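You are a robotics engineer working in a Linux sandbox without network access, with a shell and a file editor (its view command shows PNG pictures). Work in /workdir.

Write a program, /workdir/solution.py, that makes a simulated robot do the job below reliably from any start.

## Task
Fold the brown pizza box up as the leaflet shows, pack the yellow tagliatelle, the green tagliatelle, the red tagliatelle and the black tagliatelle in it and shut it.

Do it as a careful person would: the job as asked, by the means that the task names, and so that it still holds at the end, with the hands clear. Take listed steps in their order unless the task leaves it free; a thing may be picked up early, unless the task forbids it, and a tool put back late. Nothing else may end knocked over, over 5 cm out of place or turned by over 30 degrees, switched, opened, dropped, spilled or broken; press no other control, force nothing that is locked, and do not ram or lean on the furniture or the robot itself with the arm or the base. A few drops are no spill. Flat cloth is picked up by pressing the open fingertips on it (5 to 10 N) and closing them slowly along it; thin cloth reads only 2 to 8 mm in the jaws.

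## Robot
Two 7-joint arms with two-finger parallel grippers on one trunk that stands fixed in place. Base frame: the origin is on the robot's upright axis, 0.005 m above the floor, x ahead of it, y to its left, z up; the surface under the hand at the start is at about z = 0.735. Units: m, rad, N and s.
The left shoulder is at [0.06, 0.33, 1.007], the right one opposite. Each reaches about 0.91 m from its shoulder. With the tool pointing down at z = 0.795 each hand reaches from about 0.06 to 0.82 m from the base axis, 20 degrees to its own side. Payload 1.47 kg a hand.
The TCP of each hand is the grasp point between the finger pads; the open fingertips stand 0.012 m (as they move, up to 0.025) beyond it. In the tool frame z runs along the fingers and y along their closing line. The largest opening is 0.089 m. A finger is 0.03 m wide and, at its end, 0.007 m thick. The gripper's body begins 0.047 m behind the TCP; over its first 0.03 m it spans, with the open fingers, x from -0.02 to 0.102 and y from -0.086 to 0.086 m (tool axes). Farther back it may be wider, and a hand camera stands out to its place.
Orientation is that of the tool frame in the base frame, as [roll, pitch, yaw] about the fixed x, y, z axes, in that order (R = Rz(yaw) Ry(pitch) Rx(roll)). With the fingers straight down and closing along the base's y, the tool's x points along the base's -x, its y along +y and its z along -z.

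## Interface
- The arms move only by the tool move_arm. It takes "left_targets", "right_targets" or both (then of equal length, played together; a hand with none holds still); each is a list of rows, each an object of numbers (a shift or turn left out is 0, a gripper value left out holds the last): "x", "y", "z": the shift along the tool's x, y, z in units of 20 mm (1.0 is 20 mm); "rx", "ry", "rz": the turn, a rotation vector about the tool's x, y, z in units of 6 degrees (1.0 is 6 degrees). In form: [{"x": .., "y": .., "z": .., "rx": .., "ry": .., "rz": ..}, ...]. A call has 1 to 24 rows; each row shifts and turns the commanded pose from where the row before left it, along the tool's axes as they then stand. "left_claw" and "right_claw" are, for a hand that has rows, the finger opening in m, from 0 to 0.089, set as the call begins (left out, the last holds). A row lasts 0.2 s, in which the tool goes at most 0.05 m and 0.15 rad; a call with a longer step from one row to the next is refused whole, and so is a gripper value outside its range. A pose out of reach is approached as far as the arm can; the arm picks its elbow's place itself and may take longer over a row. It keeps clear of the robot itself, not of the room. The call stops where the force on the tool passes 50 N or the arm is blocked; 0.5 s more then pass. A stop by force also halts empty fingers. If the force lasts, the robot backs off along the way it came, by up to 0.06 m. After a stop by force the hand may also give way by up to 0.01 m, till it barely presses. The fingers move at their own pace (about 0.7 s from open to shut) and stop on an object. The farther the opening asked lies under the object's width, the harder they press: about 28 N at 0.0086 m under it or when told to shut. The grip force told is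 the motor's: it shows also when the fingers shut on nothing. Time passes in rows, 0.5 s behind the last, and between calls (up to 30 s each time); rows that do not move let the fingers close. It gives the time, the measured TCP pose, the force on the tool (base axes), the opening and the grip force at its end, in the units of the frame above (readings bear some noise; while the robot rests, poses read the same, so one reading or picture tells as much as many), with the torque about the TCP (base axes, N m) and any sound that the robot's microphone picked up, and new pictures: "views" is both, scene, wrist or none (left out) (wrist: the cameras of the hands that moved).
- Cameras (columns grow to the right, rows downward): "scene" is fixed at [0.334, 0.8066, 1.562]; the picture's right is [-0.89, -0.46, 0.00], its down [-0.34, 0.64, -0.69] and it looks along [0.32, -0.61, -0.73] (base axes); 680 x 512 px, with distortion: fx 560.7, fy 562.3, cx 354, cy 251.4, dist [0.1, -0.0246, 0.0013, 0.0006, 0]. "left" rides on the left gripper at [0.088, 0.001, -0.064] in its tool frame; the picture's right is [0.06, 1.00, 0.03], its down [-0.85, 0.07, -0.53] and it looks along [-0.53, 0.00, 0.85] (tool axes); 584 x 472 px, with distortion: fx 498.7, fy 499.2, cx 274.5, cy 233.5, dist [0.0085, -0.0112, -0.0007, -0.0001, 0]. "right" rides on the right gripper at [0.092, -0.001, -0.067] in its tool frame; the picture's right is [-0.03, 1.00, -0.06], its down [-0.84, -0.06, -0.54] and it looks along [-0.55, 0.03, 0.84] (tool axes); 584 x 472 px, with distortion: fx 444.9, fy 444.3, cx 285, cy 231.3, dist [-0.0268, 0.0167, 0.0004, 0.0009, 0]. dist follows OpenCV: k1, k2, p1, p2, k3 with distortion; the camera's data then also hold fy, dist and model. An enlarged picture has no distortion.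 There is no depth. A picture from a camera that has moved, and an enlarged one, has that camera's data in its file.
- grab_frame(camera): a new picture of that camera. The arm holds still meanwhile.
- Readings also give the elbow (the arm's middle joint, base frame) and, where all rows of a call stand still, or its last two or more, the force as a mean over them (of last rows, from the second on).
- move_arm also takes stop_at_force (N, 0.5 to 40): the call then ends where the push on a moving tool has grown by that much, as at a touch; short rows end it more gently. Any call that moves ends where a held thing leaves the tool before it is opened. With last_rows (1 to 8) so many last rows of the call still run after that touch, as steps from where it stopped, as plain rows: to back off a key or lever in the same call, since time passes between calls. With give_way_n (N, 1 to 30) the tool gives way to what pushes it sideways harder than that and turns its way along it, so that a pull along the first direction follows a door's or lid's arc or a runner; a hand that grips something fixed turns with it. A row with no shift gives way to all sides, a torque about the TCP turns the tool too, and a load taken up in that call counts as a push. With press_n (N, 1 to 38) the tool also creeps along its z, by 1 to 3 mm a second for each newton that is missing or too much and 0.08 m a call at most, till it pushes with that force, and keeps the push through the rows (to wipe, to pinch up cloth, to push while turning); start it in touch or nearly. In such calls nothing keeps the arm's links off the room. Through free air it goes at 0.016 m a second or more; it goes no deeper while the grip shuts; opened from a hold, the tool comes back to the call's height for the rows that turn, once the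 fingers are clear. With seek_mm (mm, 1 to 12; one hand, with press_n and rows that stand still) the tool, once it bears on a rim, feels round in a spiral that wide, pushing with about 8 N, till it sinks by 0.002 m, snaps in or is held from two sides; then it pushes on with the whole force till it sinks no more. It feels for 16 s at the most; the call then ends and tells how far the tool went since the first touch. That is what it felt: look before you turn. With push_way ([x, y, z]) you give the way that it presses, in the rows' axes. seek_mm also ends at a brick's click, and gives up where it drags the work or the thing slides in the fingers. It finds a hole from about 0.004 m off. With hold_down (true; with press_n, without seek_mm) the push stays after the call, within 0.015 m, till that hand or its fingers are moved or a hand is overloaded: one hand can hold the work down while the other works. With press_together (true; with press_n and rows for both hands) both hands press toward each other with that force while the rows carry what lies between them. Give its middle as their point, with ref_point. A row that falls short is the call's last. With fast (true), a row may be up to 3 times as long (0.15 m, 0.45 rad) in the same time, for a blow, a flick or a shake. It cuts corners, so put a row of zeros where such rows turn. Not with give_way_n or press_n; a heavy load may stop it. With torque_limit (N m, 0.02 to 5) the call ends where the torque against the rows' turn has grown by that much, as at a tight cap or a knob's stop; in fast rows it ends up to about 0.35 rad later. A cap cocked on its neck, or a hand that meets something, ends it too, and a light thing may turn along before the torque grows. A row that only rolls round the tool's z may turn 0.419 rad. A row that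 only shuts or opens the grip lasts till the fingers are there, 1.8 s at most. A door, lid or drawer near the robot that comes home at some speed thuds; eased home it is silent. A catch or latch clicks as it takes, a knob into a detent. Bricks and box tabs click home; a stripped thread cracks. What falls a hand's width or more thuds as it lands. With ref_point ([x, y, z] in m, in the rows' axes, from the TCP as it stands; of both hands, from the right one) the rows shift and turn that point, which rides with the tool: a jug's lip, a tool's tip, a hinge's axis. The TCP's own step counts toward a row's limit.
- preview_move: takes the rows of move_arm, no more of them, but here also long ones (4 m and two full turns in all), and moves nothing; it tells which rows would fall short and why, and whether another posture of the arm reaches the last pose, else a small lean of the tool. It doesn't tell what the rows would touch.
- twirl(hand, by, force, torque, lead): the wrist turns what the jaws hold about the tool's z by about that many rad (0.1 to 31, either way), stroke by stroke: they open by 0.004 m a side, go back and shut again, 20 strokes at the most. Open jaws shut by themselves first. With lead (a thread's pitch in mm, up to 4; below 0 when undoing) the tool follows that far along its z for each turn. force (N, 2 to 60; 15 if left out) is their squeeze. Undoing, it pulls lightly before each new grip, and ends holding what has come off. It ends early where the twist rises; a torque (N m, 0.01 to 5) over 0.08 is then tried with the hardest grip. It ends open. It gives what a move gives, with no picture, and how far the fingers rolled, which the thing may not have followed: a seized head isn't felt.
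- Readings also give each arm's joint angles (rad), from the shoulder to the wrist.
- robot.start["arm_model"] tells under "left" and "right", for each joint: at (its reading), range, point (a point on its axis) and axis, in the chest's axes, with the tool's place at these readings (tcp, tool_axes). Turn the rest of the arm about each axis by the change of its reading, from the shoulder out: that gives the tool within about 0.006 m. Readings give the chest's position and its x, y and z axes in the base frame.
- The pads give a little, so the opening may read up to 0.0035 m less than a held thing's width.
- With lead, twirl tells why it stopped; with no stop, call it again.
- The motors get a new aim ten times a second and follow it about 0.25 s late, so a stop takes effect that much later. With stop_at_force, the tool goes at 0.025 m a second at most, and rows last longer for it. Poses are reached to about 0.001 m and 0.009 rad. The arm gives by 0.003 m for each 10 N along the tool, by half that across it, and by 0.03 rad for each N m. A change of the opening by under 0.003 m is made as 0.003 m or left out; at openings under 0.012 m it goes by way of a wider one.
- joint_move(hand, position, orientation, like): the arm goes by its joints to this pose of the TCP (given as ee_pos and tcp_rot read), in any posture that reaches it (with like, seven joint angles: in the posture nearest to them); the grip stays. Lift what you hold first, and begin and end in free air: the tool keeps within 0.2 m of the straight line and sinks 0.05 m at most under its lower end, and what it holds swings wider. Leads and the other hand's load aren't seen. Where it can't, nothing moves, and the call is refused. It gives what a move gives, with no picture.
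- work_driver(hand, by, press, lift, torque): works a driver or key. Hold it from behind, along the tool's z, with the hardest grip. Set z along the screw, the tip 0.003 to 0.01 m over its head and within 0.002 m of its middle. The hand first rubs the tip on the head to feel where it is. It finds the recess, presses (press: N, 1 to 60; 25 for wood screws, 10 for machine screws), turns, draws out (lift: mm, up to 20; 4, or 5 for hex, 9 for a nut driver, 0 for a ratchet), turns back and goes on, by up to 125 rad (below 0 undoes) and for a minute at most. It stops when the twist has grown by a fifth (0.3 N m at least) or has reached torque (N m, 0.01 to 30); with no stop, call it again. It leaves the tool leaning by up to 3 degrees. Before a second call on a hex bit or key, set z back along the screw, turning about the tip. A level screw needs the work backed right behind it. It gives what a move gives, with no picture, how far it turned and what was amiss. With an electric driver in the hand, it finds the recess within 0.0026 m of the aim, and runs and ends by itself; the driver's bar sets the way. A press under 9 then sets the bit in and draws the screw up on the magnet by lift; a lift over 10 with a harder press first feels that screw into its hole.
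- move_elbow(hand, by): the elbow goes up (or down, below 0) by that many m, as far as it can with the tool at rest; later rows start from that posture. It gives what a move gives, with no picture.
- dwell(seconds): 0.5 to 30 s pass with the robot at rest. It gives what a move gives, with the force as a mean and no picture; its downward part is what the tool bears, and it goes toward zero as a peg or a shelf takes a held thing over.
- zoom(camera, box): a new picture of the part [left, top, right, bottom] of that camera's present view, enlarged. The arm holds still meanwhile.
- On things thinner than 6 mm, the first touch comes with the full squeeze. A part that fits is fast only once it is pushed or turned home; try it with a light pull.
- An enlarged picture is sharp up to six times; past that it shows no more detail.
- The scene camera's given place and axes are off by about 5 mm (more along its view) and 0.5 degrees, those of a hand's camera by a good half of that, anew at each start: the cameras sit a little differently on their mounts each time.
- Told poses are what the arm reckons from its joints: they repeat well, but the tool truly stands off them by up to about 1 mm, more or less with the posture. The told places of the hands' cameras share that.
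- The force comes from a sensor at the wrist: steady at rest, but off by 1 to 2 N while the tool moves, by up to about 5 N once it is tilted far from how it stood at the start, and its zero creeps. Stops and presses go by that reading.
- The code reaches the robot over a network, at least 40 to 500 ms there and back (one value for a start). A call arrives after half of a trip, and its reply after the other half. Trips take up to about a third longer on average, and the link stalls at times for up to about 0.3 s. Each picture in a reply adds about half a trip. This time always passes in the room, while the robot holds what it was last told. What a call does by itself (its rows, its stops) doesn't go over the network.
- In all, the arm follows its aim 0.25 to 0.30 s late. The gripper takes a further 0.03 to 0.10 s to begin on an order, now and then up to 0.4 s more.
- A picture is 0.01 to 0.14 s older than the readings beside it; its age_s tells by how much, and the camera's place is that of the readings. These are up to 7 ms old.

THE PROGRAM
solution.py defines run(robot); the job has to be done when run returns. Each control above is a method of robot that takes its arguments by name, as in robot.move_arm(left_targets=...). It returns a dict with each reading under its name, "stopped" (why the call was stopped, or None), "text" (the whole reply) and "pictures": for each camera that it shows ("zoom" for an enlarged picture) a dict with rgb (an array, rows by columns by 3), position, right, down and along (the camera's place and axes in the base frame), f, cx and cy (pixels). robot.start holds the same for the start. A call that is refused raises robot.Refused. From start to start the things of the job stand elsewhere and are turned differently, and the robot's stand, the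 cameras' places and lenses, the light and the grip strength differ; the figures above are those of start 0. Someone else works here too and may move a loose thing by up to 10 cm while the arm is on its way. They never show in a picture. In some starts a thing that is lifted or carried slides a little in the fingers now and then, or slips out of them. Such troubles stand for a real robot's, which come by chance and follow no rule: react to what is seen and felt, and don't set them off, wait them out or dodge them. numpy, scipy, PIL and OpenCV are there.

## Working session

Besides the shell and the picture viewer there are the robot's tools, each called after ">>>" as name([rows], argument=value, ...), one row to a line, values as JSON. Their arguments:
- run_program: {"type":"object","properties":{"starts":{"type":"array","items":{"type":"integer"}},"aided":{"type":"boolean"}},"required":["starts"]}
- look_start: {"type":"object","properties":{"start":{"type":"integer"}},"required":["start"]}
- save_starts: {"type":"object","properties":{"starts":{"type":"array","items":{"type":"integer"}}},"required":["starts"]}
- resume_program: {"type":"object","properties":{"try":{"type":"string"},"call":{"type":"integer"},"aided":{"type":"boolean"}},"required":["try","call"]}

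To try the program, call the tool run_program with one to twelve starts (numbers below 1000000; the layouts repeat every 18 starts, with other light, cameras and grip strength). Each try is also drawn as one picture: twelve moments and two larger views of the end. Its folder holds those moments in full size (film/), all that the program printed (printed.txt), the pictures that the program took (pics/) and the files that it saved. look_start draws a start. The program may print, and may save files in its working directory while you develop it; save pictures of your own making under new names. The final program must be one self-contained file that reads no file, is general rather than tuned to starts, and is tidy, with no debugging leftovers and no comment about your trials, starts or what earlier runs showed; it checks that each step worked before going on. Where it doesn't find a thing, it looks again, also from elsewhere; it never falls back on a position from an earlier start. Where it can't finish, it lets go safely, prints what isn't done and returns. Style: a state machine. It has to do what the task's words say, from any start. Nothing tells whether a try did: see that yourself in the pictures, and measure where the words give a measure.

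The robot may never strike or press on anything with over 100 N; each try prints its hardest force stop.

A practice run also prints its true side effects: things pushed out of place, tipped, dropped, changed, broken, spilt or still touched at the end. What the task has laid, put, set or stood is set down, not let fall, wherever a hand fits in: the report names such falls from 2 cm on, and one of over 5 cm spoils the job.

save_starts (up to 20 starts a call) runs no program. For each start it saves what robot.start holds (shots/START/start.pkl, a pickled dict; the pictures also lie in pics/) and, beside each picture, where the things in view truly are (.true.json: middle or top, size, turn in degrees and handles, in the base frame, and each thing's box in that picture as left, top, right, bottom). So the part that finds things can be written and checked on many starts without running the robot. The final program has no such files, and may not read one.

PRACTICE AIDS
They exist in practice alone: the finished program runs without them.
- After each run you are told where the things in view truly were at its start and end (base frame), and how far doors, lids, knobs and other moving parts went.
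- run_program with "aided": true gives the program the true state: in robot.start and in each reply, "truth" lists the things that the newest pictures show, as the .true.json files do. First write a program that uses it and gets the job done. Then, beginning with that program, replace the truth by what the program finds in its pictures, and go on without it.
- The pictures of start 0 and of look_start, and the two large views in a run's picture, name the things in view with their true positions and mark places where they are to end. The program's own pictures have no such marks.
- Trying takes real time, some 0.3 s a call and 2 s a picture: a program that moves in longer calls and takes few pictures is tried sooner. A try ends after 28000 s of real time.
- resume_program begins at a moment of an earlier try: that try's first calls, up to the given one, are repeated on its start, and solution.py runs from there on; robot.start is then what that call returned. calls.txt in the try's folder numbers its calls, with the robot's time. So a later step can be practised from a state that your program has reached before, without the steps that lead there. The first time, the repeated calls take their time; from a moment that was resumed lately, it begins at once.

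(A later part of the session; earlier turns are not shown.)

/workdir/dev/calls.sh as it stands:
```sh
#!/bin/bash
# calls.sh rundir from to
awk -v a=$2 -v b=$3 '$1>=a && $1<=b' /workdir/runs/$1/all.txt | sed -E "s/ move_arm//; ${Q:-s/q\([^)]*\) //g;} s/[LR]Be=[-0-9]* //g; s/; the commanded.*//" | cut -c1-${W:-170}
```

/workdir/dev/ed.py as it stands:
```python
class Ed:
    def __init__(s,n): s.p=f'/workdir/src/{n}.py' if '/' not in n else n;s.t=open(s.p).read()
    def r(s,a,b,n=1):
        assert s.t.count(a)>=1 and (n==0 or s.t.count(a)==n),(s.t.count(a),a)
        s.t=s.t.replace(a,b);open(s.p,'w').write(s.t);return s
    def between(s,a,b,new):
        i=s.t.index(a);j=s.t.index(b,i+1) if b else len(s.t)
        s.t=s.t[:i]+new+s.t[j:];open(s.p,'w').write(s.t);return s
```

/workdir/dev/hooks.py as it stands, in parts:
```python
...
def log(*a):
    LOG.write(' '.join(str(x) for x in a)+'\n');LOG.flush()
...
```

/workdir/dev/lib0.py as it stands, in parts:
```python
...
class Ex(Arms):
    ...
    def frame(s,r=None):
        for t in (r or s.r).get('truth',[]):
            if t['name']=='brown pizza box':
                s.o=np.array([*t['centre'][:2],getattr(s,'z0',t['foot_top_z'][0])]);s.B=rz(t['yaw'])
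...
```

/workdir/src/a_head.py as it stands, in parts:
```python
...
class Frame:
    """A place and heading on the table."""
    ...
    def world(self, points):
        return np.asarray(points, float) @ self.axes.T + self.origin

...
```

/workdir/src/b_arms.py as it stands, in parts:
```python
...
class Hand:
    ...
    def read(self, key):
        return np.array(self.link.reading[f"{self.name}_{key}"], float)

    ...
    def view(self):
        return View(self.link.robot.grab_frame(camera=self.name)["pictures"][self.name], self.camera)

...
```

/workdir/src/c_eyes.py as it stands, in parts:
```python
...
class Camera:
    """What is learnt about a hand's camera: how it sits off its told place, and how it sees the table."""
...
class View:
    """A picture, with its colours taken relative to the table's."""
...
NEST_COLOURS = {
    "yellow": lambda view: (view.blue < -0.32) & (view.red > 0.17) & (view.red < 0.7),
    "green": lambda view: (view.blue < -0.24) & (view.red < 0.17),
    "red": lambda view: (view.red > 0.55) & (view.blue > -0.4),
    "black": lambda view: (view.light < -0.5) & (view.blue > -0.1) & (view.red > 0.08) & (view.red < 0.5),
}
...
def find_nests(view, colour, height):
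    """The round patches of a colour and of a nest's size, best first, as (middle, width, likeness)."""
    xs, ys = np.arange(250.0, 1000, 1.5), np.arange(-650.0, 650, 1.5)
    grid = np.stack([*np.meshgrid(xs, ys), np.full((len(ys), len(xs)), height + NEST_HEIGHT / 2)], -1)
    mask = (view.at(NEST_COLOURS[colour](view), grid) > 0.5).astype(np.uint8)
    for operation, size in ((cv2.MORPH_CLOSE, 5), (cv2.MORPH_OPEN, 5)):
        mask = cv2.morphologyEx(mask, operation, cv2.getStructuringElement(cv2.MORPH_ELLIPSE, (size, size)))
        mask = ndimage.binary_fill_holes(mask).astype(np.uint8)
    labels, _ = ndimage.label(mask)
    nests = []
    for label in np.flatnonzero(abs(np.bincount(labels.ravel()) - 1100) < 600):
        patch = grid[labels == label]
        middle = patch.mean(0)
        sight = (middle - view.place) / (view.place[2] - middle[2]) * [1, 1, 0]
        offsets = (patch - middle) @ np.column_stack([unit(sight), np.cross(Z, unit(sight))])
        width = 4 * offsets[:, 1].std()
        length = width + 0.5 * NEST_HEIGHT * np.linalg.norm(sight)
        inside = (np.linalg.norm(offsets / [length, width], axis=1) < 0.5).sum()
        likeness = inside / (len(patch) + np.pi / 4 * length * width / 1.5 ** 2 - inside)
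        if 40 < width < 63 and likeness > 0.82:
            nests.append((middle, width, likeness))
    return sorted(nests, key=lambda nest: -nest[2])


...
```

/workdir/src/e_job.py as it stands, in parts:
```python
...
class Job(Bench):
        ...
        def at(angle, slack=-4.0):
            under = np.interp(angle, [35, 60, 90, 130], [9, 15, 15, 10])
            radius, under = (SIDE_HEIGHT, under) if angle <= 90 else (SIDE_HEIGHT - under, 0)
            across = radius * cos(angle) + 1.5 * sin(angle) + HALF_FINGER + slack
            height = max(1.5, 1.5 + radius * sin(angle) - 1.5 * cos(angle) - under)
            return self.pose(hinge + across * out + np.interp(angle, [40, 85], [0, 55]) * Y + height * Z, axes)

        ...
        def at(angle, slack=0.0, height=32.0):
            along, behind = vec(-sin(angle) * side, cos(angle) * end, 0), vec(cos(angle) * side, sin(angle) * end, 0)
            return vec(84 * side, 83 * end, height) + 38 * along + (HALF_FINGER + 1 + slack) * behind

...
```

```bash
cd /workdir
sed -n '/^== 18/,$p' runs/057_start15/log.txt | cut -c1-170; W=150 dev/calls.sh 057_start15 243 268 | sed -E 's/ (F|I|B|T|Lid|Fl|Lw|Rw|Ls|Rs|LFe|RFe)=[-0-9]+//g'; ls runs/057_start15/*.pkl runs/057_start10/n*.pkl | grep -v state | tr '\n' ' '; cat dev/vis.py | head -30
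```

```text
== 18 216 the yellow tagliatelle
grasp (514 -179 750) 23 28 34 34 22 4 2 6 2 1 4 1 0 1 0 3 22 13 34 19 6 5 6 20 21
near [('(-1.4 -0.5 0.0)', -1, np.float64(0.93))] true(0.0 0.3 0.6) 58
225 t518 grip 51.1 5N r(33.9 -313.3 2.5) F(-0.0 -0.6 0.5) w52.6/5 Fl=55 
== 19 225 the yellow tagliatelle
230 locate err(-0.4 -1.4)0.6 moved (-2 -2) -1.0 sup26 c1.00
232 t536 down r(30.3 31.1 5.4) F(0.1 -0.8 0.4) w52.6/5 
237 locate err(-0.2 -1.2)0.5 moved (-0 -0) 0.0 sup26 c0.99
placed [31. 31.] [29.10280374 35.94392523 22.        ] true(-0.8 0.5 16.6)
== 20 237  the green tagliatelle
grasp (712 -33 750) 1216 1195 1156 1179 1124 119 96 73 78 77 76 101 120 166 148 108 136 138 102 125 1137 1132 1150 1157 1130
   ! 240 right hand out of reach, approached as far as the arm can: row 7 (row 7: the arm is stretched; short by 0.005 m and 0.07 rad)
near [('(-0.5 0.8 0.0)', 2, np.float64(0.92))] true(-0.1 -0.6 0.6) 56
246 t562 grip 51.7 3N r(246.1 -174.2 3.9) F(0.0 -0.5 0.2) w53.0/3 
== 21 246  the green tagliatelle
248 locate err(-0.3 -1.1)0.5 moved (0 -0) 0.0 sup26 c1.00
   ! 249 stopped in row 14 (right hand): the held thing left the tool; the commanded pose is now the measured one
249 t568 down r(30.6 -31.2 76.9) F(0.1 -0.5 -0.1) w51.9/0 
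FAILED the green tagliatelle slipped from the jaws
== 20 250  the green tagliatelle
grasp (504 110 750) 69 77 90 101 109 136 164 183 215 232 240 221 197 142 106 82 71 67 68 77 90 101 110 137 162
near [('(-0.5 -4.9 0.0)', 2, np.float64(0.92))] true(-0.1 -0.3 3.6) 54
FAILED the fingers did not get round the green tagliatelle
== 20 259  the green tagliatelle
grasp (493 110 750) 84 101 114 81 93 113 158 184 220 241 216 198 174 138 138 107 99 80 84 101 114 81 94 114 143
near [('(-0.1 -4.7 0.0)', 0, np.float64(0.94))] true(0.1 -0.7 3.6) 57
267 t604 grip 52.4 6N r(33.6 -20.5 4.4) F(0.1 -0.8 2.7) w56.2/6 err(-22.4 -4.1)2.5 
== 21 267  the green tagliatelle
269 locate err(-25.1 6.3)-0.4 moved (3 -9) 2.9 sup0 c0.04
271 locate err(3.3 -117.9)3.1 moved (-25 114) -0.6 sup4 c0.32
273 locate err(3.2 -122.7)2.7 moved (-25 119) -0.2 sup4 c0.29
FAILED the box was lost from sight
== 20 275  the green tagliatelle
grasp (491 110 750) 82 94 74 57 74 70 154 178 192 227 230 216 209 186 174 133 86 82 82 94 73 57 74 71 140
near [('(-5.0 2.5 0.0)', -1, np.float64(0.85))] true(0.1 -0.0 3.6) 56
FAILED the fingers did not get round the green tagliatelle
END give up real653 box(422 110 739)4 F=90 I=93 LBe=87 LFe=90 Ls=89 RBe=90 RFe=90 Rw=90 Rs=90 T=86 
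243 t555.2 r[2] (710 -33 796) F(-0.1 -0.3 -0.3) w76 box(459 128 739)3 
244 t559.3 r[16] (710 -33 763) F(0.1 -0.4 0.0) w76 box(459 128 739)3 
245 t560.7 r[1] (710 -33 763) F(0.1 -0.5 0.0) w55 box(459 128 739)3 
246 t561.9 r[1] (710 -33 763) F(0.1 -0.5 0.2) w53 box(459 128 739)3 
247 t563.4 l[3] (423 282 1131) F(0.0 -0.2 0.2) w89 box(459 128 739)3 
248 grab_frame tNone box(459 128 739)3 taken
249 t568.5 r[14] (491 99 837) F(0.1 -0.5 -0.1) w52 box(459 128 739)3 stopped in row 14 (right hand): the
250 t570.5 r[5] (492 99 937) F(-0.2 -0.5 -0.3) w52 box(459 128 739)3 
251 t572.1 r[3] (491 100 1000) F(-0.3 -0.8 0.1) w52 box(459 128 739)3 
252 t573.8 r[4] (491 100 1000) F(0.2 -0.5 -0.2) w52 box(459 128 739)3 
253 t575.9 r[6] (468 76 1019) F(-0.7 -0.4 -0.2) w89 box(459 128 739)3 
254 grab_frame tNone box(459 128 739)3 taken
255 t580.5 r[13] (504 110 838) F(-0.1 -0.6 0.0) w74 box(459 128 739)3 
256 grab_frame tNone box(459 128 739)3 taken
257 t582.6 r[2] (507 110 798) F(1.1 -0.2 4.3) w76 box(449 127 739)3 
258 t585.5 r[16] (504 110 778) F(-0.5 -0.4 0.2) w74 box(447 127 739)3 stopped in row 10 (right hand): F
259 t587.4 r[5] (504 110 878) F(-0.6 -0.6 -0.5) w74 box(447 127 739)3 
260 t590.9 r[13] (480 86 1020) F(-0.4 -0.4 -0.6) w89 box(447 127 739)3 
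261 grab_frame tNone box(447 127 739)3 taken
262 t595.4 r[13] (494 109 837) F(-0.5 -0.8 0.1) w77 box(447 127 739)3 
263 grab_frame tNone box(447 127 739)3 taken
264 t597.5 r[2] (493 110 794) F(-0.5 -0.2 0.0) w77 box(445 127 739)3 
265 t601.6 r[16] (493 110 762) F(-0.4 -0.8 -0.1) w77 box(445 127 739)3 
266 t602.9 r[1] (493 110 763) F(0.6 -0.5 1.4) w57 box(437 124 739)5 
267 t604.2 r[1] (494 110 763) F(0.2 -0.6 2.5) w56 box(437 124 739)5 
268 t605.8 l[3] (423 282 1131) F(0.1 -0.5 0.3) w89 rF(0.0 -1.0 2.8) box(437 124 739)5 
runs/057_start10/near217.pkl runs/057_start10/near226.pkl runs/057_start10/near234.pkl runs/057_start10/near242.pkl runs/057_start10/nest214.pkl runs/057_start10/nest223.pkl runs/057_start10/nest231.pkl runs/057_start10/nest239.pkl runs/057_start15/near220.pkl runs/057_start15/near242.pkl runs/057_start15/near256.pkl runs/057_start15/near263.pkl runs/057_start15/near280.pkl runs/057_start15/nest218.pkl runs/057_start15/nest239.pkl runs/057_start15/nest254.pkl runs/057_start15/nest261.pkl runs/057_start15/nest277.pkl runs/057_start15/survey014.pkl runs/057_start15/v014.pkl runs/057_start15/v027.pkl runs/057_start15/v033.pkl runs/057_start15/v048.pkl runs/057_start15/v062.pkl runs/057_start15/v078.pkl runs/057_start15/v090.pkl runs/057_start15/v144.pkl runs/057_start15/v150.pkl runs/057_start15/v168.pkl runs/057_start15/v230.pkl runs/057_start15/v237.pkl runs/057_start15/v248.pkl runs/057_start15/v269.pkl runs/057_start15/v271.pkl runs/057_start15/v273.pkl import pickle,time
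from PIL import Image
exec(''.join(open(f'/workdir/src/{n}.py').read() for n in ('a_head','b_arms','c_eyes')))
def true_box(T):
    b=[t for t in T if t['name']=='brown pizza box'][0]
    return Frame([b['centre'][0]*1000,b['centre'][1]*1000,(b['foot_top_z'][0]+b['foot_top_z'][1]+b['centre'][2])*1000/3-1.5],b['yaw'])
def draw(v,frame,marks,reach=4,scale=1):
    im=cv2.resize(v.picture['rgb'],None,fx=scale,fy=scale,interpolation=cv2.INTER_CUBIC)
    P=frame.world(marks[:,0]);f,q,n=v.edges(P,marks[:,1]@frame.axes.T,reach)
    for p,k in zip(v.project(P),f): cv2.circle(im,tuple(int(x) for x in ((p+.5)*scale-.5).round()),1,(0,0,255) if k else (255,0,0),-1)
    return im
```

```bash
cd /workdir && for s in 1 9 10 12 14 15 16 17; do echo "## $s"; sed -n '/^== 9/,/^== 13/p' runs/057_start$s/log.txt | grep  "borne\|home r\|lid " | sed -E 's/ err\([^)]*\)[-0-9.]*//; s/ (Ls|Rs|I|B)=[-0-9]+//g; s/ lF\([^)]*\)//'| cut -c1-110 ; done
```

```text
## 1
129 t267 borne 9 20 r(24.4 -81.6 22.1) F(0.6 -1.9 19.6) w10.4/3 T=63 
130 t269 borne 9 30 r(24.0 -81.7 20.5) F(1.2 -4.4 29.8) w10.4/3 T=70 
132 t272 borne 9 36 r(25.4 -81.6 22.6) F(-0.5 -4.3 20.7) w10.0/3 
133 t275 borne 0 34 r(25.1 -81.9 21.7) F(-1.8 -8.0 33.5) w9.6/24 T=75 
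134 t277 borne 9 37 r(25.0 -81.1 19.6) F(-0.4 -7.5 36.4) w10.8/5 T=88 
148 t306 home r(-1.5 -81.5 57.2) F(-4.9 -1.7 41.7) T=90 
166 t340 lid 33 0.89 T=87 
## 9
128 t270 borne 9 20 r(24.6 -83.8 18.4) F(0.3 3.5 19.7) w9.6/4 T=81 
142 t300 home r(-1.3 -82.3 55.9) F(-1.7 -0.6 38.9) T=90 
160 t336 lid 34 0.94 LBe=86 T=88 
## 10
126 t286 borne 9 20 r(25.5 -81.6 21.1) F(1.4 0.1 20.0) w10.4/5 T=59 
127 t288 borne 9 30 r(25.1 -81.8 19.3) F(1.9 -2.1 30.0) w10.4/4 T=71 
128 t291 borne 9 36 r(25.1 -81.8 18.1) F(2.5 -2.3 33.6) w10.4/4 T=81 
142 t323 home r(-1.1 -81.5 56.6) F(-1.0 0.4 38.7) 
161 t362 lid 38 0.94 T=80 
## 12
127 t257 borne 9 20 r(23.6 -83.4 18.3) F(1.8 4.4 19.0) w9.9/5 T=74 
128 t259 borne 9 30 r(23.3 -83.5 16.4) F(0.4 1.4 30.6) w10.4/5 T=84 
142 t287 home r(-2.4 -82.2 55.1) F(-4.3 -3.9 41.2) T=90 
160 t321 lid 29 0.93 T=87 
## 14
126 t297 borne 9 20 r(23.7 -83.6 17.7) F(1.3 -0.6 20.0) w9.6/2 T=85 
140 t328 home r(-1.2 -82.4 55.4) F(-3.9 -2.0 41.6) F=90 
158 t368 lid 34 0.92 LBe=88 
## 15
129 t298 borne 9 20 r(26.4 -83.0 21.3) F(0.6 -2.3 16.6) w10.1/5 T=59 
130 t301 borne 9 30 r(26.0 -82.8 19.5) F(-1.8 -6.6 31.0) w10.9/6 T=69 
131 t303 borne 9 36 r(25.9 -82.7 19.1) F(-2.2 -8.5 37.5) w10.9/6 
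132 t306 borne 0 34 r(25.9 -83.3 18.8) F(0.7 -6.4 33.4) w10.1/28 
133 t308 borne 9 37 r(25.8 -82.4 16.5) F(0.0 -8.4 38.1) w10.9/5 T=88 
147 t340 home r(-1.8 -81.9 55.7) F(-3.1 -2.3 41.3) 
165 t379 lid 36 0.89 T=86 
## 16
129 t267 borne 9 20 r(23.6 -83.2 18.3) F(2.9 3.0 19.2) w10.4/3 T=74 
130 t270 borne 9 30 r(23.2 -83.1 16.5) F(2.9 -0.0 29.3) w10.4/4 T=85 
144 t299 home r(-2.5 -81.4 55.0) F(-5.3 -2.2 41.2) T=91 
162 t335 lid 25 0.89 RBe=86 T=88 
## 17
126 t278 borne 9 20 r(24.4 -83.9 18.6) F(2.9 -1.1 19.0) w10.9/4 
127 t281 borne 9 30 r(24.2 -83.9 18.0) F(2.2 -3.8 30.1) w10.2/4 
128 t283 borne 9 36 r(24.0 -83.9 18.0) F(1.6 -5.6 35.8) w10.2/4 
129 t286 borne 0 34 r(23.9 -84.0 17.8) F(4.2 -5.1 35.2) w10.2/24 
130 t288 borne 9 37 r(23.9 -83.5 15.8) F(4.1 -4.6 34.1) w10.2/2 T=91 
144 t319 home r(-2.3 -82.4 55.0) F(-3.6 -1.2 40.1) 
162 t355 lid 33 0.93 LBe=87 
```

```bash
cd /workdir && cat > dev/nv.py <<'E'
import sys
exec(open('/workdir/dev/vis.py').read())
def load(f):
    out=[]
    for p,c,t in pickle.load(open(f,'rb')):
        cam=Camera();cam.correction=c;cam.table_tint=t;out.append(View(p,cam))
    return out
if __name__=='__main__':
    ims=[]
    for f in sys.argv[1:]:
        v=load('/workdir/runs/'+f)[0];im=v.picture['rgb'].copy();m=np.zeros_like(im)+128
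        for c,rgb in zip(NEST_COLOURS,((255,255,0),(0,255,0),(255,0,0),(0,0,0))): m[NEST_COLOURS[c](v)]=rgb
        ims.append(np.vstack([im,m]))
    Image.fromarray(np.hstack(ims)).resize((400*len(ims),646)).save('/workdir/tmp/nv.png')
E
python3 dev/nv.py 057_start10/nest214.pkl 057_start10/near217.pkl 057_start15/nest254.pkl 057_start15/near256.pkl
```

```text
(no output)
```

View /workdir/tmp/nv.png

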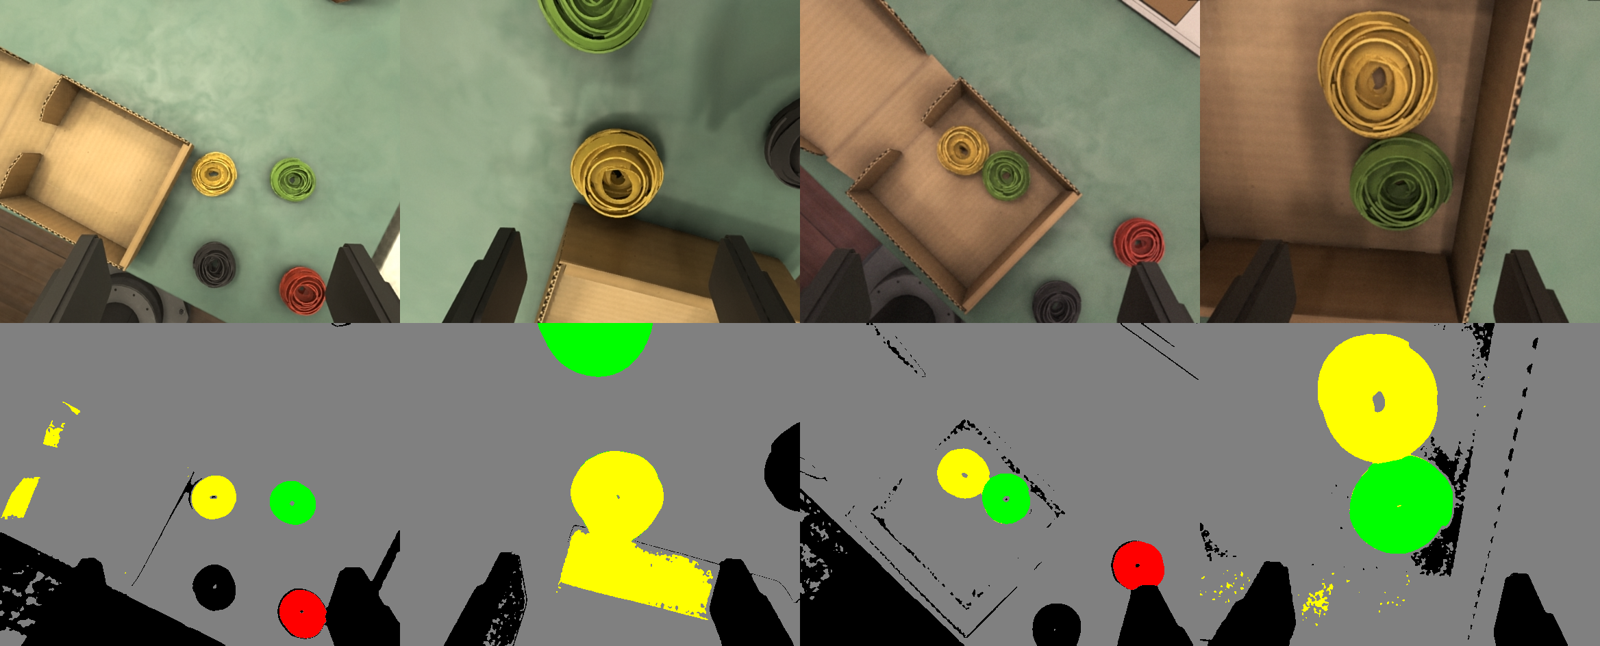

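```bash
cd /workdir && grep -h "^placed" runs/05[237]_*/log.txt | python3 -c "
import sys,re,numpy as np
R=[]
for l in sys.stdin:
    v=[float(x) for x in re.findall(r'-?\d+\.?\d*',l)];R.append(v)
R=np.array(R)
for sx,sy in((1,1),(1,-1),(-1,1),(-1,-1)):
    r=R[(np.sign(R[:,0])==sx)&(np.sign(R[:,1])==sy)]
    e=r[:,2:4]-r[:,:2]-r[:,5:7]
    print(sx,sy,len(r),'slot',r[:,:2].mean(0).round(1),'vis err',e.mean(0).round(1),e.std(0).round(1),abs(e).max(0).round(1),'place err',r[:,5:7].mean(0).round(1),abs(r[:,5:7]).max(0))
"; grep -h "^near" runs/05[237]_*/log.txt | sed 's/np.float64//' | awk '{print}' | cut -c1-70 | sort -t'(' -k4 | head -8; grep -h " grip " runs/05[237]_*/log.txt | awk '{print $5}' | sort -n | uniq -c | tr '\n' ' '; python3 -c "
import pickle;L=pickle.load(open('tmp/layouts.pkl','rb'));print(L[0] if isinstance(L,(list,dict)) else L)" | cut -c1-600
```

```text
1 1 16 slot [31. 31.] vis err [-1.3  3.4] [0.8 0.7] [3.2 4.4] place err [-0.1  0. ] [3.  2.2]
1 -1 15 slot [ 31. -31.] vis err [-0.7  3.3] [0.7 0.7] [1.8 4.3] place err [-0.6 -0.6] [6.9 8.6]
-1 1 15 slot [-34.6  30.6] vis err [-0.   2.5] [0.7 0.8] [1.7 3.9] place err [-0.6 -0.6] [2.8 3.6]
-1 -1 15 slot [-34.3 -32.3] vis err [-3.9  1.7] [4.  2.1] [10.2  4. ] place err [-1.2  0.7] [6.9 7.2]
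near [] true(0.5 0.7 1.1) 59
near [] true(0.5 0.8 1.1) 59
near [] true(0.6 1.0 1.1) 58
near [] true(0.7 0.5 1.1) 58
near [('(-5.0 2.5 0.0)', -1, (0.85))] true(0.1 -0.0 3.6) 56
near [('(-0.5 -0.0 -0.0)', 2, (0.9))] true(-0.3 -0.4 0.6) 49
near [('(1.1 -0.4 -0.0)', 0, (0.9))] true(-0.6 1.0 -0.9) 56
near [('(0.5 -0.2 0.0)', 2, (0.9))] true(0.0 0.5 -0.9) 48
     13 3N      10 4N      13 5N      14 6N       5 7N       5 8N       3 9N {'box': (array([629.        , 198.        , 735.16666667]), -15.0), 'edge': (array([437.25980686,   0.        , 735.16666667]), np.float64(-4.813709718777427)), 'nests': array([[ 782.,  -44.,  748.],
       [ 650., -148.,  748.],
       [ 484., -199.,  748.],
       [ 632., -234.,  748.]]), 'others': {('yellow salt vial', (0.957, -0.109, 0.79)): [0.024, 0.024, 0.11], ('pizza box leaflet', (1.0, 0.203, 0.868)): [0.42, 0.193, 0.265]}}
```

```bash
cd /workdir && cat > dev/trayset.py <<'E'
import glob,re
exec(open('/workdir/dev/nv.py').read().split("if __name__")[0])
def loadv(f):
    p,c,t,o,y,m=pickle.load(open(f,'rb'));cam=Camera();cam.correction=c;cam.table_tint=t;return View(p,cam),Frame(o,y)
def tray_views(pat='05[237]'):
    for d in sorted(glob.glob(f'/workdir/runs/{pat}_*')):
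        L=open(d+'/log.txt').read().split('\n');packed={}
        for i,l in enumerate(L):
            if l.startswith('placed'):
                v=[float(x) for x in re.findall(r'-?\d+\.?\d*',l)]
                packed[list(NEST_COLOURS)[len(packed)]]=np.array(v[:2])+v[-3:-1]
                yield d[14:],*loadv(f'{d}/v{int(L[i-1].split()[0]):03d}.pkl'),dict(packed)
E
cat > /tmp/t.py <<'E'
exec(open('/workdir/dev/trayset.py').read())
grid = np.moveaxis(np.mgrid[-72:73:2, -72:73:2, 22:23], 0, -1)[:, :, 0]
ims=[]
for d,v,box,packed in tray_views():
    sh={c:ndimage.gaussian_filter(v.at(NEST_COLOURS[c](v), box.world(grid)), 7, mode="constant").max() for c in NEST_COLOURS}
    if len(packed)==3: print(d,'3: black %.2f'%sh['black'],end=' | ')
    if len(packed)==4:
        W=box.world(grid);R,B,Li=[v.at(x,W) for x in(v.red,v.blue,v.light)]
        k=np.linalg.norm(grid[...,:2]-packed['black'],axis=-1)<18
        o=np.all([np.linalg.norm(grid[...,:2]-p,axis=-1)>36 for p in packed.values()],0)&(Li<-.5)
        f=lambda a:' '.join('%.2f'%x for x in np.percentile(a,[10,90]))
        print(' '.join('%.2f'%x for x in sh.values()),'K r',f(R[k]),'b',f(B[k]),'l',f(Li[k]),'r-b',f((R-B)[k]),'| shade r-b',f((R-B)[o]))
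        g=np.moveaxis(np.mgrid[-100:100, -100:100, 22:23], 0, -1)[:, :, 0]
        ims.append(np.stack([v.at(v.picture['rgb'][...,i],box.world(g)) for i in range(3)],-1).astype(np.uint8))
Image.fromarray(np.vstack([np.hstack(ims[i:i+5]) for i in(0,5,10)])).save('/workdir/tmp/nv.png')
E
python3 /tmp/t.py
```

```text
052_start0 3: black 0.37 | 0.87 0.85 0.88 0.95 K r 0.22 0.25 b 0.16 0.19 l -1.88 -1.13 r-b 0.03 0.08 | shade r-b 0.43 0.65
052_start11 3: black 0.02 | 0.85 0.85 0.83 0.88 K r 0.14 0.18 b 0.10 0.15 l -1.79 -1.29 r-b 0.01 0.07 | shade r-b 0.43 0.61
052_start2 3: black 0.38 | 0.84 0.84 0.86 0.94 K r 0.20 0.22 b 0.20 0.22 l -1.73 -1.29 r-b -0.01 0.01 | shade r-b 0.40 0.57
052_start4 3: black 0.25 | 0.77 0.78 0.81 0.91 K r 0.23 0.25 b 0.18 0.22 l -1.80 -1.29 r-b 0.01 0.06 | shade r-b 0.39 0.57
053_start13 3: black 0.00 | 0.80 0.78 0.80 0.81 K r 0.20 0.24 b 0.08 0.13 l -1.93 -1.24 r-b 0.08 0.15 | shade r-b 0.47 0.71
053_start3 3: black 0.31 | 0.83 0.82 0.85 0.95 K r 0.22 0.27 b 0.15 0.21 l -1.63 -1.15 r-b 0.03 0.12 | shade r-b 0.44 0.65
053_start5 3: black 0.00 | 0.82 0.81 0.81 0.81 K r 0.16 0.20 b 0.07 0.11 l -1.64 -0.94 r-b 0.06 0.11 | shade r-b 0.47 0.63
053_start6 3: black 0.00 | 0.84 0.83 0.82 0.84 K r 0.17 0.20 b 0.10 0.14 l -1.60 -1.15 r-b 0.04 0.09 | shade r-b 0.45 0.66
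053_start8 3: black 0.00 | 0.82 0.81 0.82 0.82 K r 0.22 0.25 b 0.08 0.12 l -1.85 -1.15 r-b 0.11 0.16 | shade r-b 0.51 0.70
057_start1 3: black 0.19 | 0.81 0.83 0.82 0.93 K r 0.16 0.19 b 0.10 0.12 l -1.84 -1.19 r-b 0.05 0.09 | shade r-b 0.39 0.56
057_start12 3: black 0.00 | 0.85 0.80 0.72 0.79 K r 0.18 0.21 b 0.11 0.14 l -1.37 -1.00 r-b 0.05 0.09 | shade r-b 0.65 0.80
057_start14 3: black 0.26 | 0.80 0.82 0.87 0.94 K r 0.25 0.27 b 0.23 0.26 l -1.78 -1.15 r-b -0.01 0.03 | shade r-b 0.39 0.56
057_start16 3: black 0.31 | 0.84 0.84 0.86 0.96 K r 0.19 0.23 b 0.15 0.18 l -1.85 -1.27 r-b 0.03 0.06 | shade r-b 0.38 0.54
057_start17 3: black 0.12 | 0.82 0.80 0.83 0.89 K r 0.23 0.26 b 0.18 0.21 l -1.65 -1.22 r-b 0.03 0.07 | shade r-b 0.47 0.71
057_start9 3: black 0.00 | 0.81 0.81 0.80 0.80 K r 0.16 0.20 b 0.06 0.11 l -1.72 -1.23 r-b 0.07 0.12 | shade r-b 0.46 0.64
```

View /workdir/tmp/nv.png

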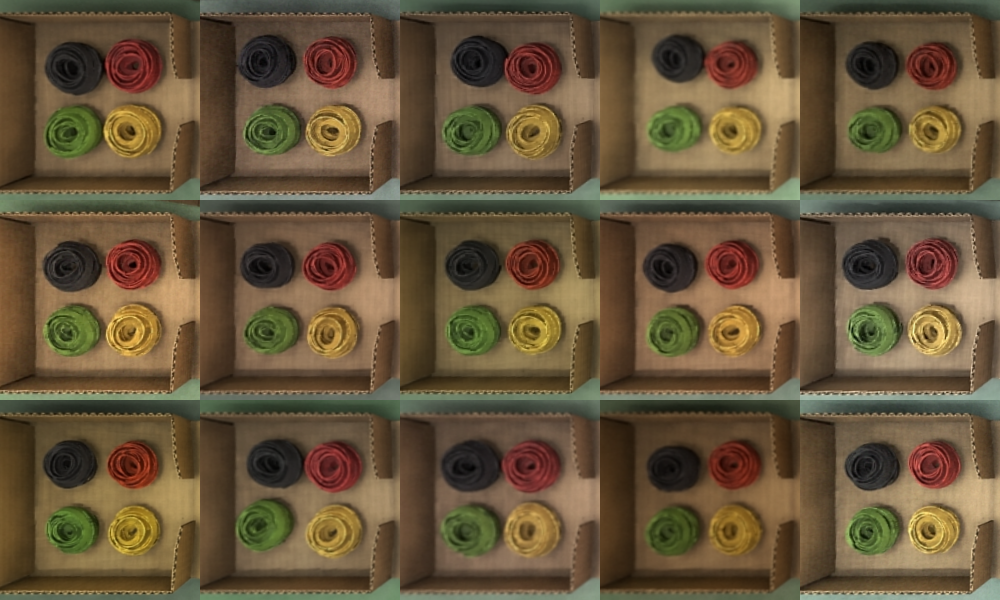

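```bash
cd /workdir && python3 - <<'E'
exec(open('/workdir/dev/ed.py').read())
e=Ed('c_eyes')
e.r('''(view.blue < -0.32) & (view.red > 0.17) & (view.red < 0.7),''','''(view.blue < -0.32) & (view.red > 0.17) & (view.red < 0.7) & (view.light > -0.8),''')
e.r('''(view.light < -0.5) & (view.blue > -0.1) & (view.red > 0.08) & (view.red < 0.5),''','''(view.light < -0.5) & (view.blue > -0.1) & (view.red > 0.08) & (view.red < view.blue + 0.29),''')
e.between('''    for operation, size in''','''        middle = patch.mean(0)''','''    mask = ndimage.binary_fill_holes(cv2.morphologyEx(mask, cv2.MORPH_CLOSE, disc(2))).astype(np.uint8)
    cores, count = ndimage.label(cv2.erode(mask, disc(11)))
    nests = []
    for label in range(1, count + 1):
        patch = grid[(cv2.dilate((cores == label).astype(np.uint8), disc(15)) & mask) > 0]
''')
e.r('''def find_nests(''','''def disc(radius):
    return cv2.getStructuringElement(cv2.MORPH_ELLIPSE, (2 * radius + 1, 2 * radius + 1))


def find_nests(''')
e.between('def find_in_tray',None,'''def find_near(view, colour, frame, reach=76):
    """Where a nest lies round the frame's origin, in that frame, or None; part of it may be hidden."""
    grid = np.moveaxis(np.mgrid[-reach:reach + 1:2, -reach:reach + 1:2, 16:17], 0, -1)[:, :, 0]
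    share = ndimage.gaussian_filter(view.at(NEST_COLOURS[colour](view), frame.world(grid)), 7, mode="constant")
    peaks, _ = ndimage.label(share >= 0.8 * share.max())
    return grid[peaks == peaks.flat[share.argmax()]].mean(0)[:2] if share.max() > 0.45 else None

''')
E
cat > /tmp/t.py <<'E'
exec(open('/workdir/dev/trayset.py').read())
E={c:[] for c in NEST_COLOURS};fp=[]
grid = np.moveaxis(np.mgrid[-76:77:2, -76:77:2, 16:17], 0, -1)[:, :, 0]
mx={c:0 for c in E};mn={c:1 for c in E}
for d,v,box,packed in tray_views():
    for c in E:
        p=find_near(v,c,box)
        s=ndimage.gaussian_filter(v.at(NEST_COLOURS[c](v), box.world(grid)), 7, mode="constant").max()
        if c in packed: E[c].append(p-packed[c]);mn[c]=min(mn[c],s)
        else: mx[c]=max(mx[c],s)
for c in E: print(c,np.mean(E[c],0).round(1),np.abs(E[c]).max(0).round(1),'present min %.2f absent max %.2f'%(mn[c],mx[c]))
L=pickle.load(open('/workdir/tmp/layouts.pkl','rb'))
n=0;worst=[];W=[]
for d in sorted(glob.glob('/workdir/runs/05[237]_*')):
    lay=L[int(d.split('start')[1])%18];z=lay['box'][0][2]-1.5
    steps=[(int(l.split()[2]),l.split()[-2]) for l in open(d+'/log.txt') if l.startswith('==')]
    for f in sorted(glob.glob(d+'/ne*.pkl')):
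        call=int(f[-7:-4]);c=[s for k,s in steps if k<call][-1];v=load(f)[0]
        if 'start15' in d and call>249: continue
        ns=find_nests(v,c,z);e=[np.linalg.norm((lay['nests']-m)[:,:2],axis=1).min() for m,w,l in ns];n+=1
        if len(ns)!=1 or e[0]>3: print(f[14:],c,[(m.round(),round(w),round(l,2)) for m,w,l in ns],np.round(e,1))
        else: worst.append(ns[0][2])
        if '/nest' in f: last=ns[np.argmin(e)][0]
        else: W.append(np.linalg.norm(find_near(v,c,Frame((*last[:2],z),0),44)))
print(n,np.sort(worst)[:5],np.sort(W)[-5:])
E
python3 /tmp/t.py
```

```text
yellow [-0.5  0.3] [2.5 1.8] present min 0.74 absent max 0.00
green [ 0.1 -0.5] [1.6 2.3] present min 0.79 absent max 0.00
red [-0.1 -0.6] [1.9 2.8] present min 0.72 absent max 0.02
black [ 0.1 -1. ] [1.7 2.7] present min 0.74 absent max 0.00Traceback (most recent call last):
  File "/tmp/t.py", line 24, in <module>
    else: W.append(np.linalg.norm(find_near(v,c,Frame((*last[:2],z),0),44)))
                                                        ^^^^
NameError: name 'last' is not defined. Did you mean: 'list'?
```

```bash
cd /workdir && sed -i "s/sorted(glob.glob(d+'\/ne\*.pkl'))/sorted(glob.glob(d+'\/ne*.pkl'),key=lambda f:f[-7:])/" /tmp/t.py && cat >> /tmp/t.py <<'E'
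for d in sorted(glob.glob('/workdir/runs/05[237]_*')):
    lay=L[int(d.split('start')[1])%18];z=lay['box'][0][2]-1.5
    vs=load(glob.glob(d+'/survey*.pkl')[0]);o=d[14:]
    for c in E:
        ns=sorted([n for v in vs for n in find_nests(v,c,z)],key=lambda n:-n[2]);e=[np.linalg.norm((lay['nests']-m)[:,:2],axis=1).min() for m,w,l in ns]
        o+=f' {c[0]}{sum(x<6 for x in e)}'+''.join(f'[FP#{i} {n[0][:2].round()} {n[2]:.2f}]' for i,(n,x) in enumerate(zip(ns,e)) if x>=6)
    print(o)
E
python3 /tmp/t.py | tail -n +5; cp /tmp/t.py dev/nesttest.py
```

```text
052_start11/near303.pkl black [(array([796., -67., 749.]), 53, np.float64(0.93)), (array([ 791., -171.,  749.]), 41, np.float64(0.84))] [ 0.8 44.8]
053_start13/near236.pkl green [(array([574.,  43., 753.]), 50, np.float64(0.97))] [3.]
053_start13/near255.pkl red [(array([452.,  58., 753.]), 50, np.float64(0.93))] [3.8]
053_start13/near273.pkl black [(array([674., -84., 753.]), 51, np.float64(0.93)), (array([ 695., -218.,  753.]), 45, np.float64(0.84))] [  3.4 134.8]
053_start3/near223.pkl yellow [(array([ 728., -278.,  753.]), 52, np.float64(0.92))] [3.3]
053_start3/near257.pkl red [(array([ 677., -175.,  753.]), 52, np.float64(0.97))] [3.3]
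053_start5/near216.pkl yellow [(array([ 603., -124.,  753.]), 51, np.float64(0.96))] [3.3]
053_start5/near238.pkl green [(array([ 664., -340.,  753.]), 52, np.float64(0.97))] [4.1]
053_start5/nest256.pkl red [(array([719., -97., 753.]), 50, np.float64(0.99)), (array([ 785., -340.,  753.]), 47, np.float64(0.85))] [  0.3 124.6]
053_start5/near258.pkl red [(array([716., -98., 753.]), 52, np.float64(0.95))] [3.3]
053_start5/near275.pkl black [(array([ 724., -190.,  753.]), 51, np.float64(0.97))] [3.3]
057_start1/nest257.pkl red [(array([ 550., -368.,  754.]), 51, np.float64(0.97)), (array([ 605., -565.,  754.]), 52, np.float64(0.93))] [  0.6 203.4]
057_start1/near260.pkl red [(array([ 551., -372.,  754.]), 51, np.float64(0.95))] [3.1]
057_start10/near217.pkl yellow [(array([631.,  -7., 742.]), 58, np.float64(0.96))] [4.4]
057_start10/near226.pkl yellow [(array([631.,  -7., 742.]), 58, np.float64(0.97))] [4.5]
057_start10/near234.pkl yellow [(array([631.,  -7., 742.]), 57, np.float64(0.96))] [4.4]
057_start10/near242.pkl yellow [(array([631.,  -7., 742.]), 58, np.float64(0.97))] [4.5]
057_start14/near213.pkl yellow [(array([543., -55., 750.]), 54, np.float64(0.93))] [3.8]
057_start14/near250.pkl red [(array([653., -22., 750.]), 54, np.float64(0.96)), (array([ 745., -177.,  750.]), 48, np.float64(0.85))] [  2.  182.4]
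057_start14/near269.pkl black [(array([462., -73., 750.]), 53, np.float64(0.97))] [3.8]
057_start9/near215.pkl yellow [(array([598., -20., 750.]), 49, np.float64(0.95))] [3.6]
057_start9/near235.pkl green [(array([476., -50., 750.]), 51, np.float64(0.96))] [3.8]
057_start9/near253.pkl red [(array([698.,  12., 750.]), 49, np.float64(0.97))] [3.8]
057_start9/near270.pkl black [(array([ 670., -111.,  750.]), 50, np.float64(0.96))] [3.8]
132 [0.89012023 0.89593128 0.90553412 0.90577621 0.9085755 ] [3.35906759 3.44097026 3.62291106 4.60688602 5.382588  ]
052_start0 y2 g1 r1 b1
052_start11 y1 g1 r0 b1
052_start2 y3 g1 r1 b1[FP#1 [406.  62.] 0.86]
052_start4 y1 g1 r3 b1
053_start10 y1 g1 r1 b1
053_start13 y1 g3 r1 b1
053_start3 y1 g1 r2 b2
053_start5 y2 g1 r3 b1
053_start6 y1 g2 r2 b2
053_start8 y1 g1 r1 b1
057_start1 y2 g2 r1 b1
057_start10 y1 g1 r1 b1
057_start12 y2 g1 r1 b1[FP#1 [ 305. -150.] 0.83]
057_start14 y1 g1 r3 b1
057_start15 y1 g1 r1 b1
057_start16 y2 g1 r2 b1
057_start17 y1 g2 r2 b1
057_start9 y2 g1 r2 b1
```

```bash
cd /workdir && sed -i 's/disc(15)) \& mask/disc(24)) \& mask/; s/likeness > 0.82/likeness > 0.84/' src/c_eyes.py && sed -i 's/e\[0\]>3:/e[0]>5:/' dev/nesttest.py && python3 dev/nesttest.py | tail -n +5 | tr '\n' ';'; python3 dev/nv.py 057_start1/nest257.pkl 053_start5/nest256.pkl $(cd runs; ls 052_start11/nest*.pkl | sed -n 3,4p)
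```

```text
057_start1/nest257.pkl red [(array([ 550., -368.,  754.]), 51, np.float64(0.97)), (array([ 605., -565.,  754.]), 52, np.float64(0.92))] [  0.6 203.4];132 [0.85962552 0.87833834 0.89012023 0.89460742 0.89593128] [3.35906759 3.44097026 3.62291106 4.60688602 5.382588  ];052_start0 y2 g1 r1 b1;052_start11 y1 g1 r0 b1;052_start2 y3 g1 r1 b1;052_start4 y1 g1 r3 b1;053_start10 y1 g1 r1 b1;053_start13 y1 g3 r1 b1;053_start3 y1 g1 r2 b1;053_start5 y2 g1 r3 b1;053_start6 y1 g2 r2 b2;053_start8 y1 g1 r1 b1;057_start1 y2 g2 r1 b1;057_start10 y1 g1 r1 b1;057_start12 y2 g1 r1 b1;057_start14 y1 g1 r3 b1;057_start15 y1 g1 r1 b1;057_start16 y2 g1 r2 b1;057_start17 y1 g2 r2 b1;057_start9 y2 g1 r2 b1;
```

View /workdir/tmp/nv.png

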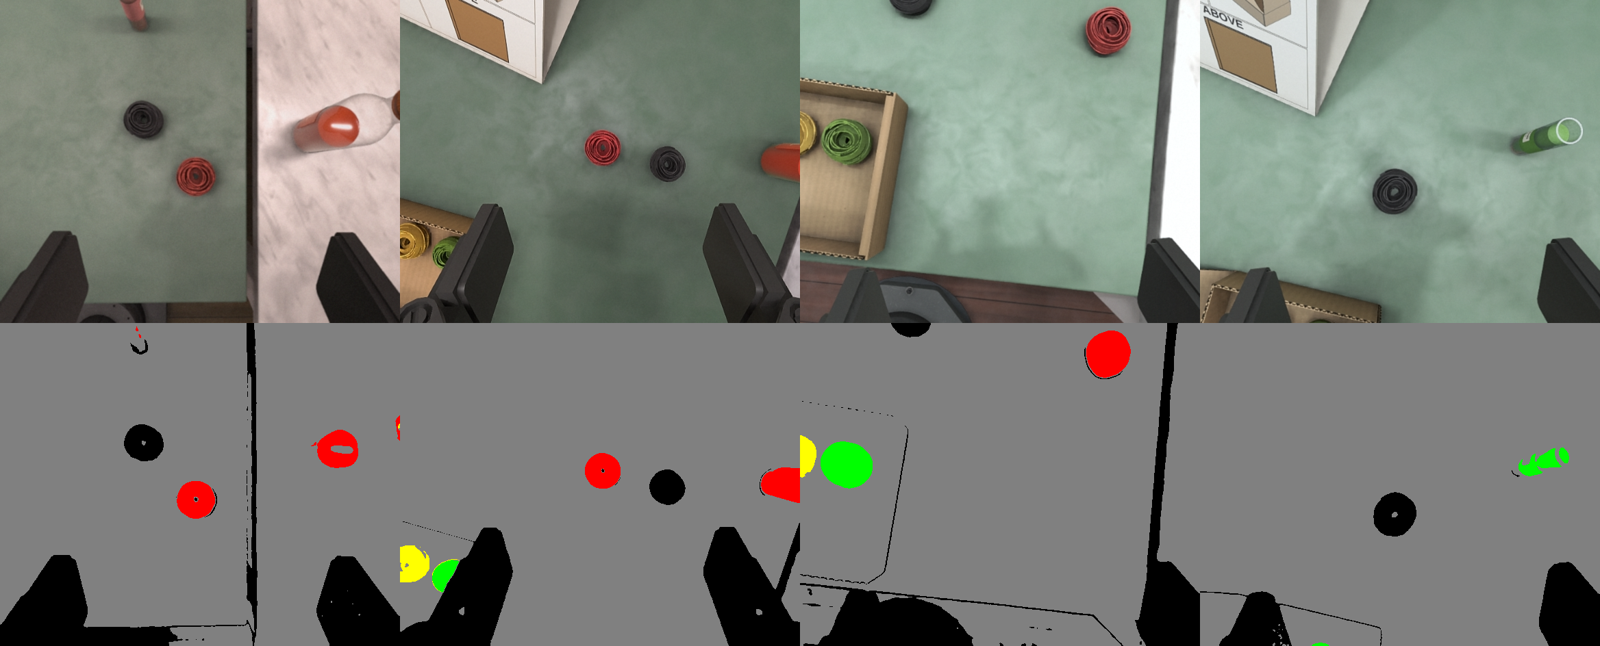

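```bash
cd /workdir && cat > /tmp/t.py <<'E'
exec(open('/workdir/dev/trayset.py').read())
L=pickle.load(open('/workdir/tmp/layouts.pkl','rb'))
def tex(v,m):
    g=np.moveaxis(np.mgrid[-18:18.1:1.5,-18:18.1:1.5,0:1],0,-1)[:,:,0];l=v.at(v.light,g+m)
    k=np.linalg.norm(g,axis=-1)<17
    return (cv2.morphologyEx(l,cv2.MORPH_BLACKHAT,disc(2)))[k].mean()
R={}
for d in sorted(glob.glob('/workdir/runs/05[237]_*')):
    lay=L[int(d.split('start')[1])%18];z=lay['box'][0][2]-1.5
    for kind in('survey','nest'):
      for f in glob.glob(d+f'/{kind}*.pkl'):
        for v in load(f):
          for c in NEST_COLOURS:
            for m,w,l in find_nests(v,c,z):
                ok=np.linalg.norm((lay['nests']-m)[:,:2],axis=1).min()<6
                R.setdefault((kind,c,ok),[]).append(tex(v,m))
for k in sorted(R): print(k,len(R[k]),np.sort(R[k])[:4].round(3),np.median(R[k]).round(3))
for f,m in(('053_start5/nest256.pkl',(785,-340,753)),('057_start14/near250.pkl',(745,-177,750))): print(tex(load('/workdir/runs/'+f)[0],np.array(m)))
E
python3 /tmp/t.py
```

```text
('nest', 'black', np.True_) 54 [0.056 0.071 0.071 0.072] 0.096
('nest', 'green', np.False_) 15 [0.057 0.068 0.07  0.077] 0.082
('nest', 'green', np.True_) 31 [0.052 0.054 0.067 0.067] 0.084
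('nest', 'red', np.False_) 4 [0.008 0.012 0.115 0.133] 0.063
('nest', 'red', np.True_) 46 [0.088 0.089 0.093 0.095] 0.132
('nest', 'yellow', np.False_) 15 [0.054 0.057 0.059 0.068] 0.078
('nest', 'yellow', np.True_) 20 [0.046 0.049 0.051 0.052] 0.059
('survey', 'black', np.True_) 19 [0.017 0.025 0.038 0.045] 0.066
('survey', 'green', np.True_) 23 [0.013 0.025 0.027 0.029] 0.058
('survey', 'red', np.True_) 28 [0.021 0.055 0.061 0.062] 0.106
('survey', 'yellow', np.True_) 26 [0.018 0.033 0.036 0.04 ] 0.067
0.008813768
0.01260831
```

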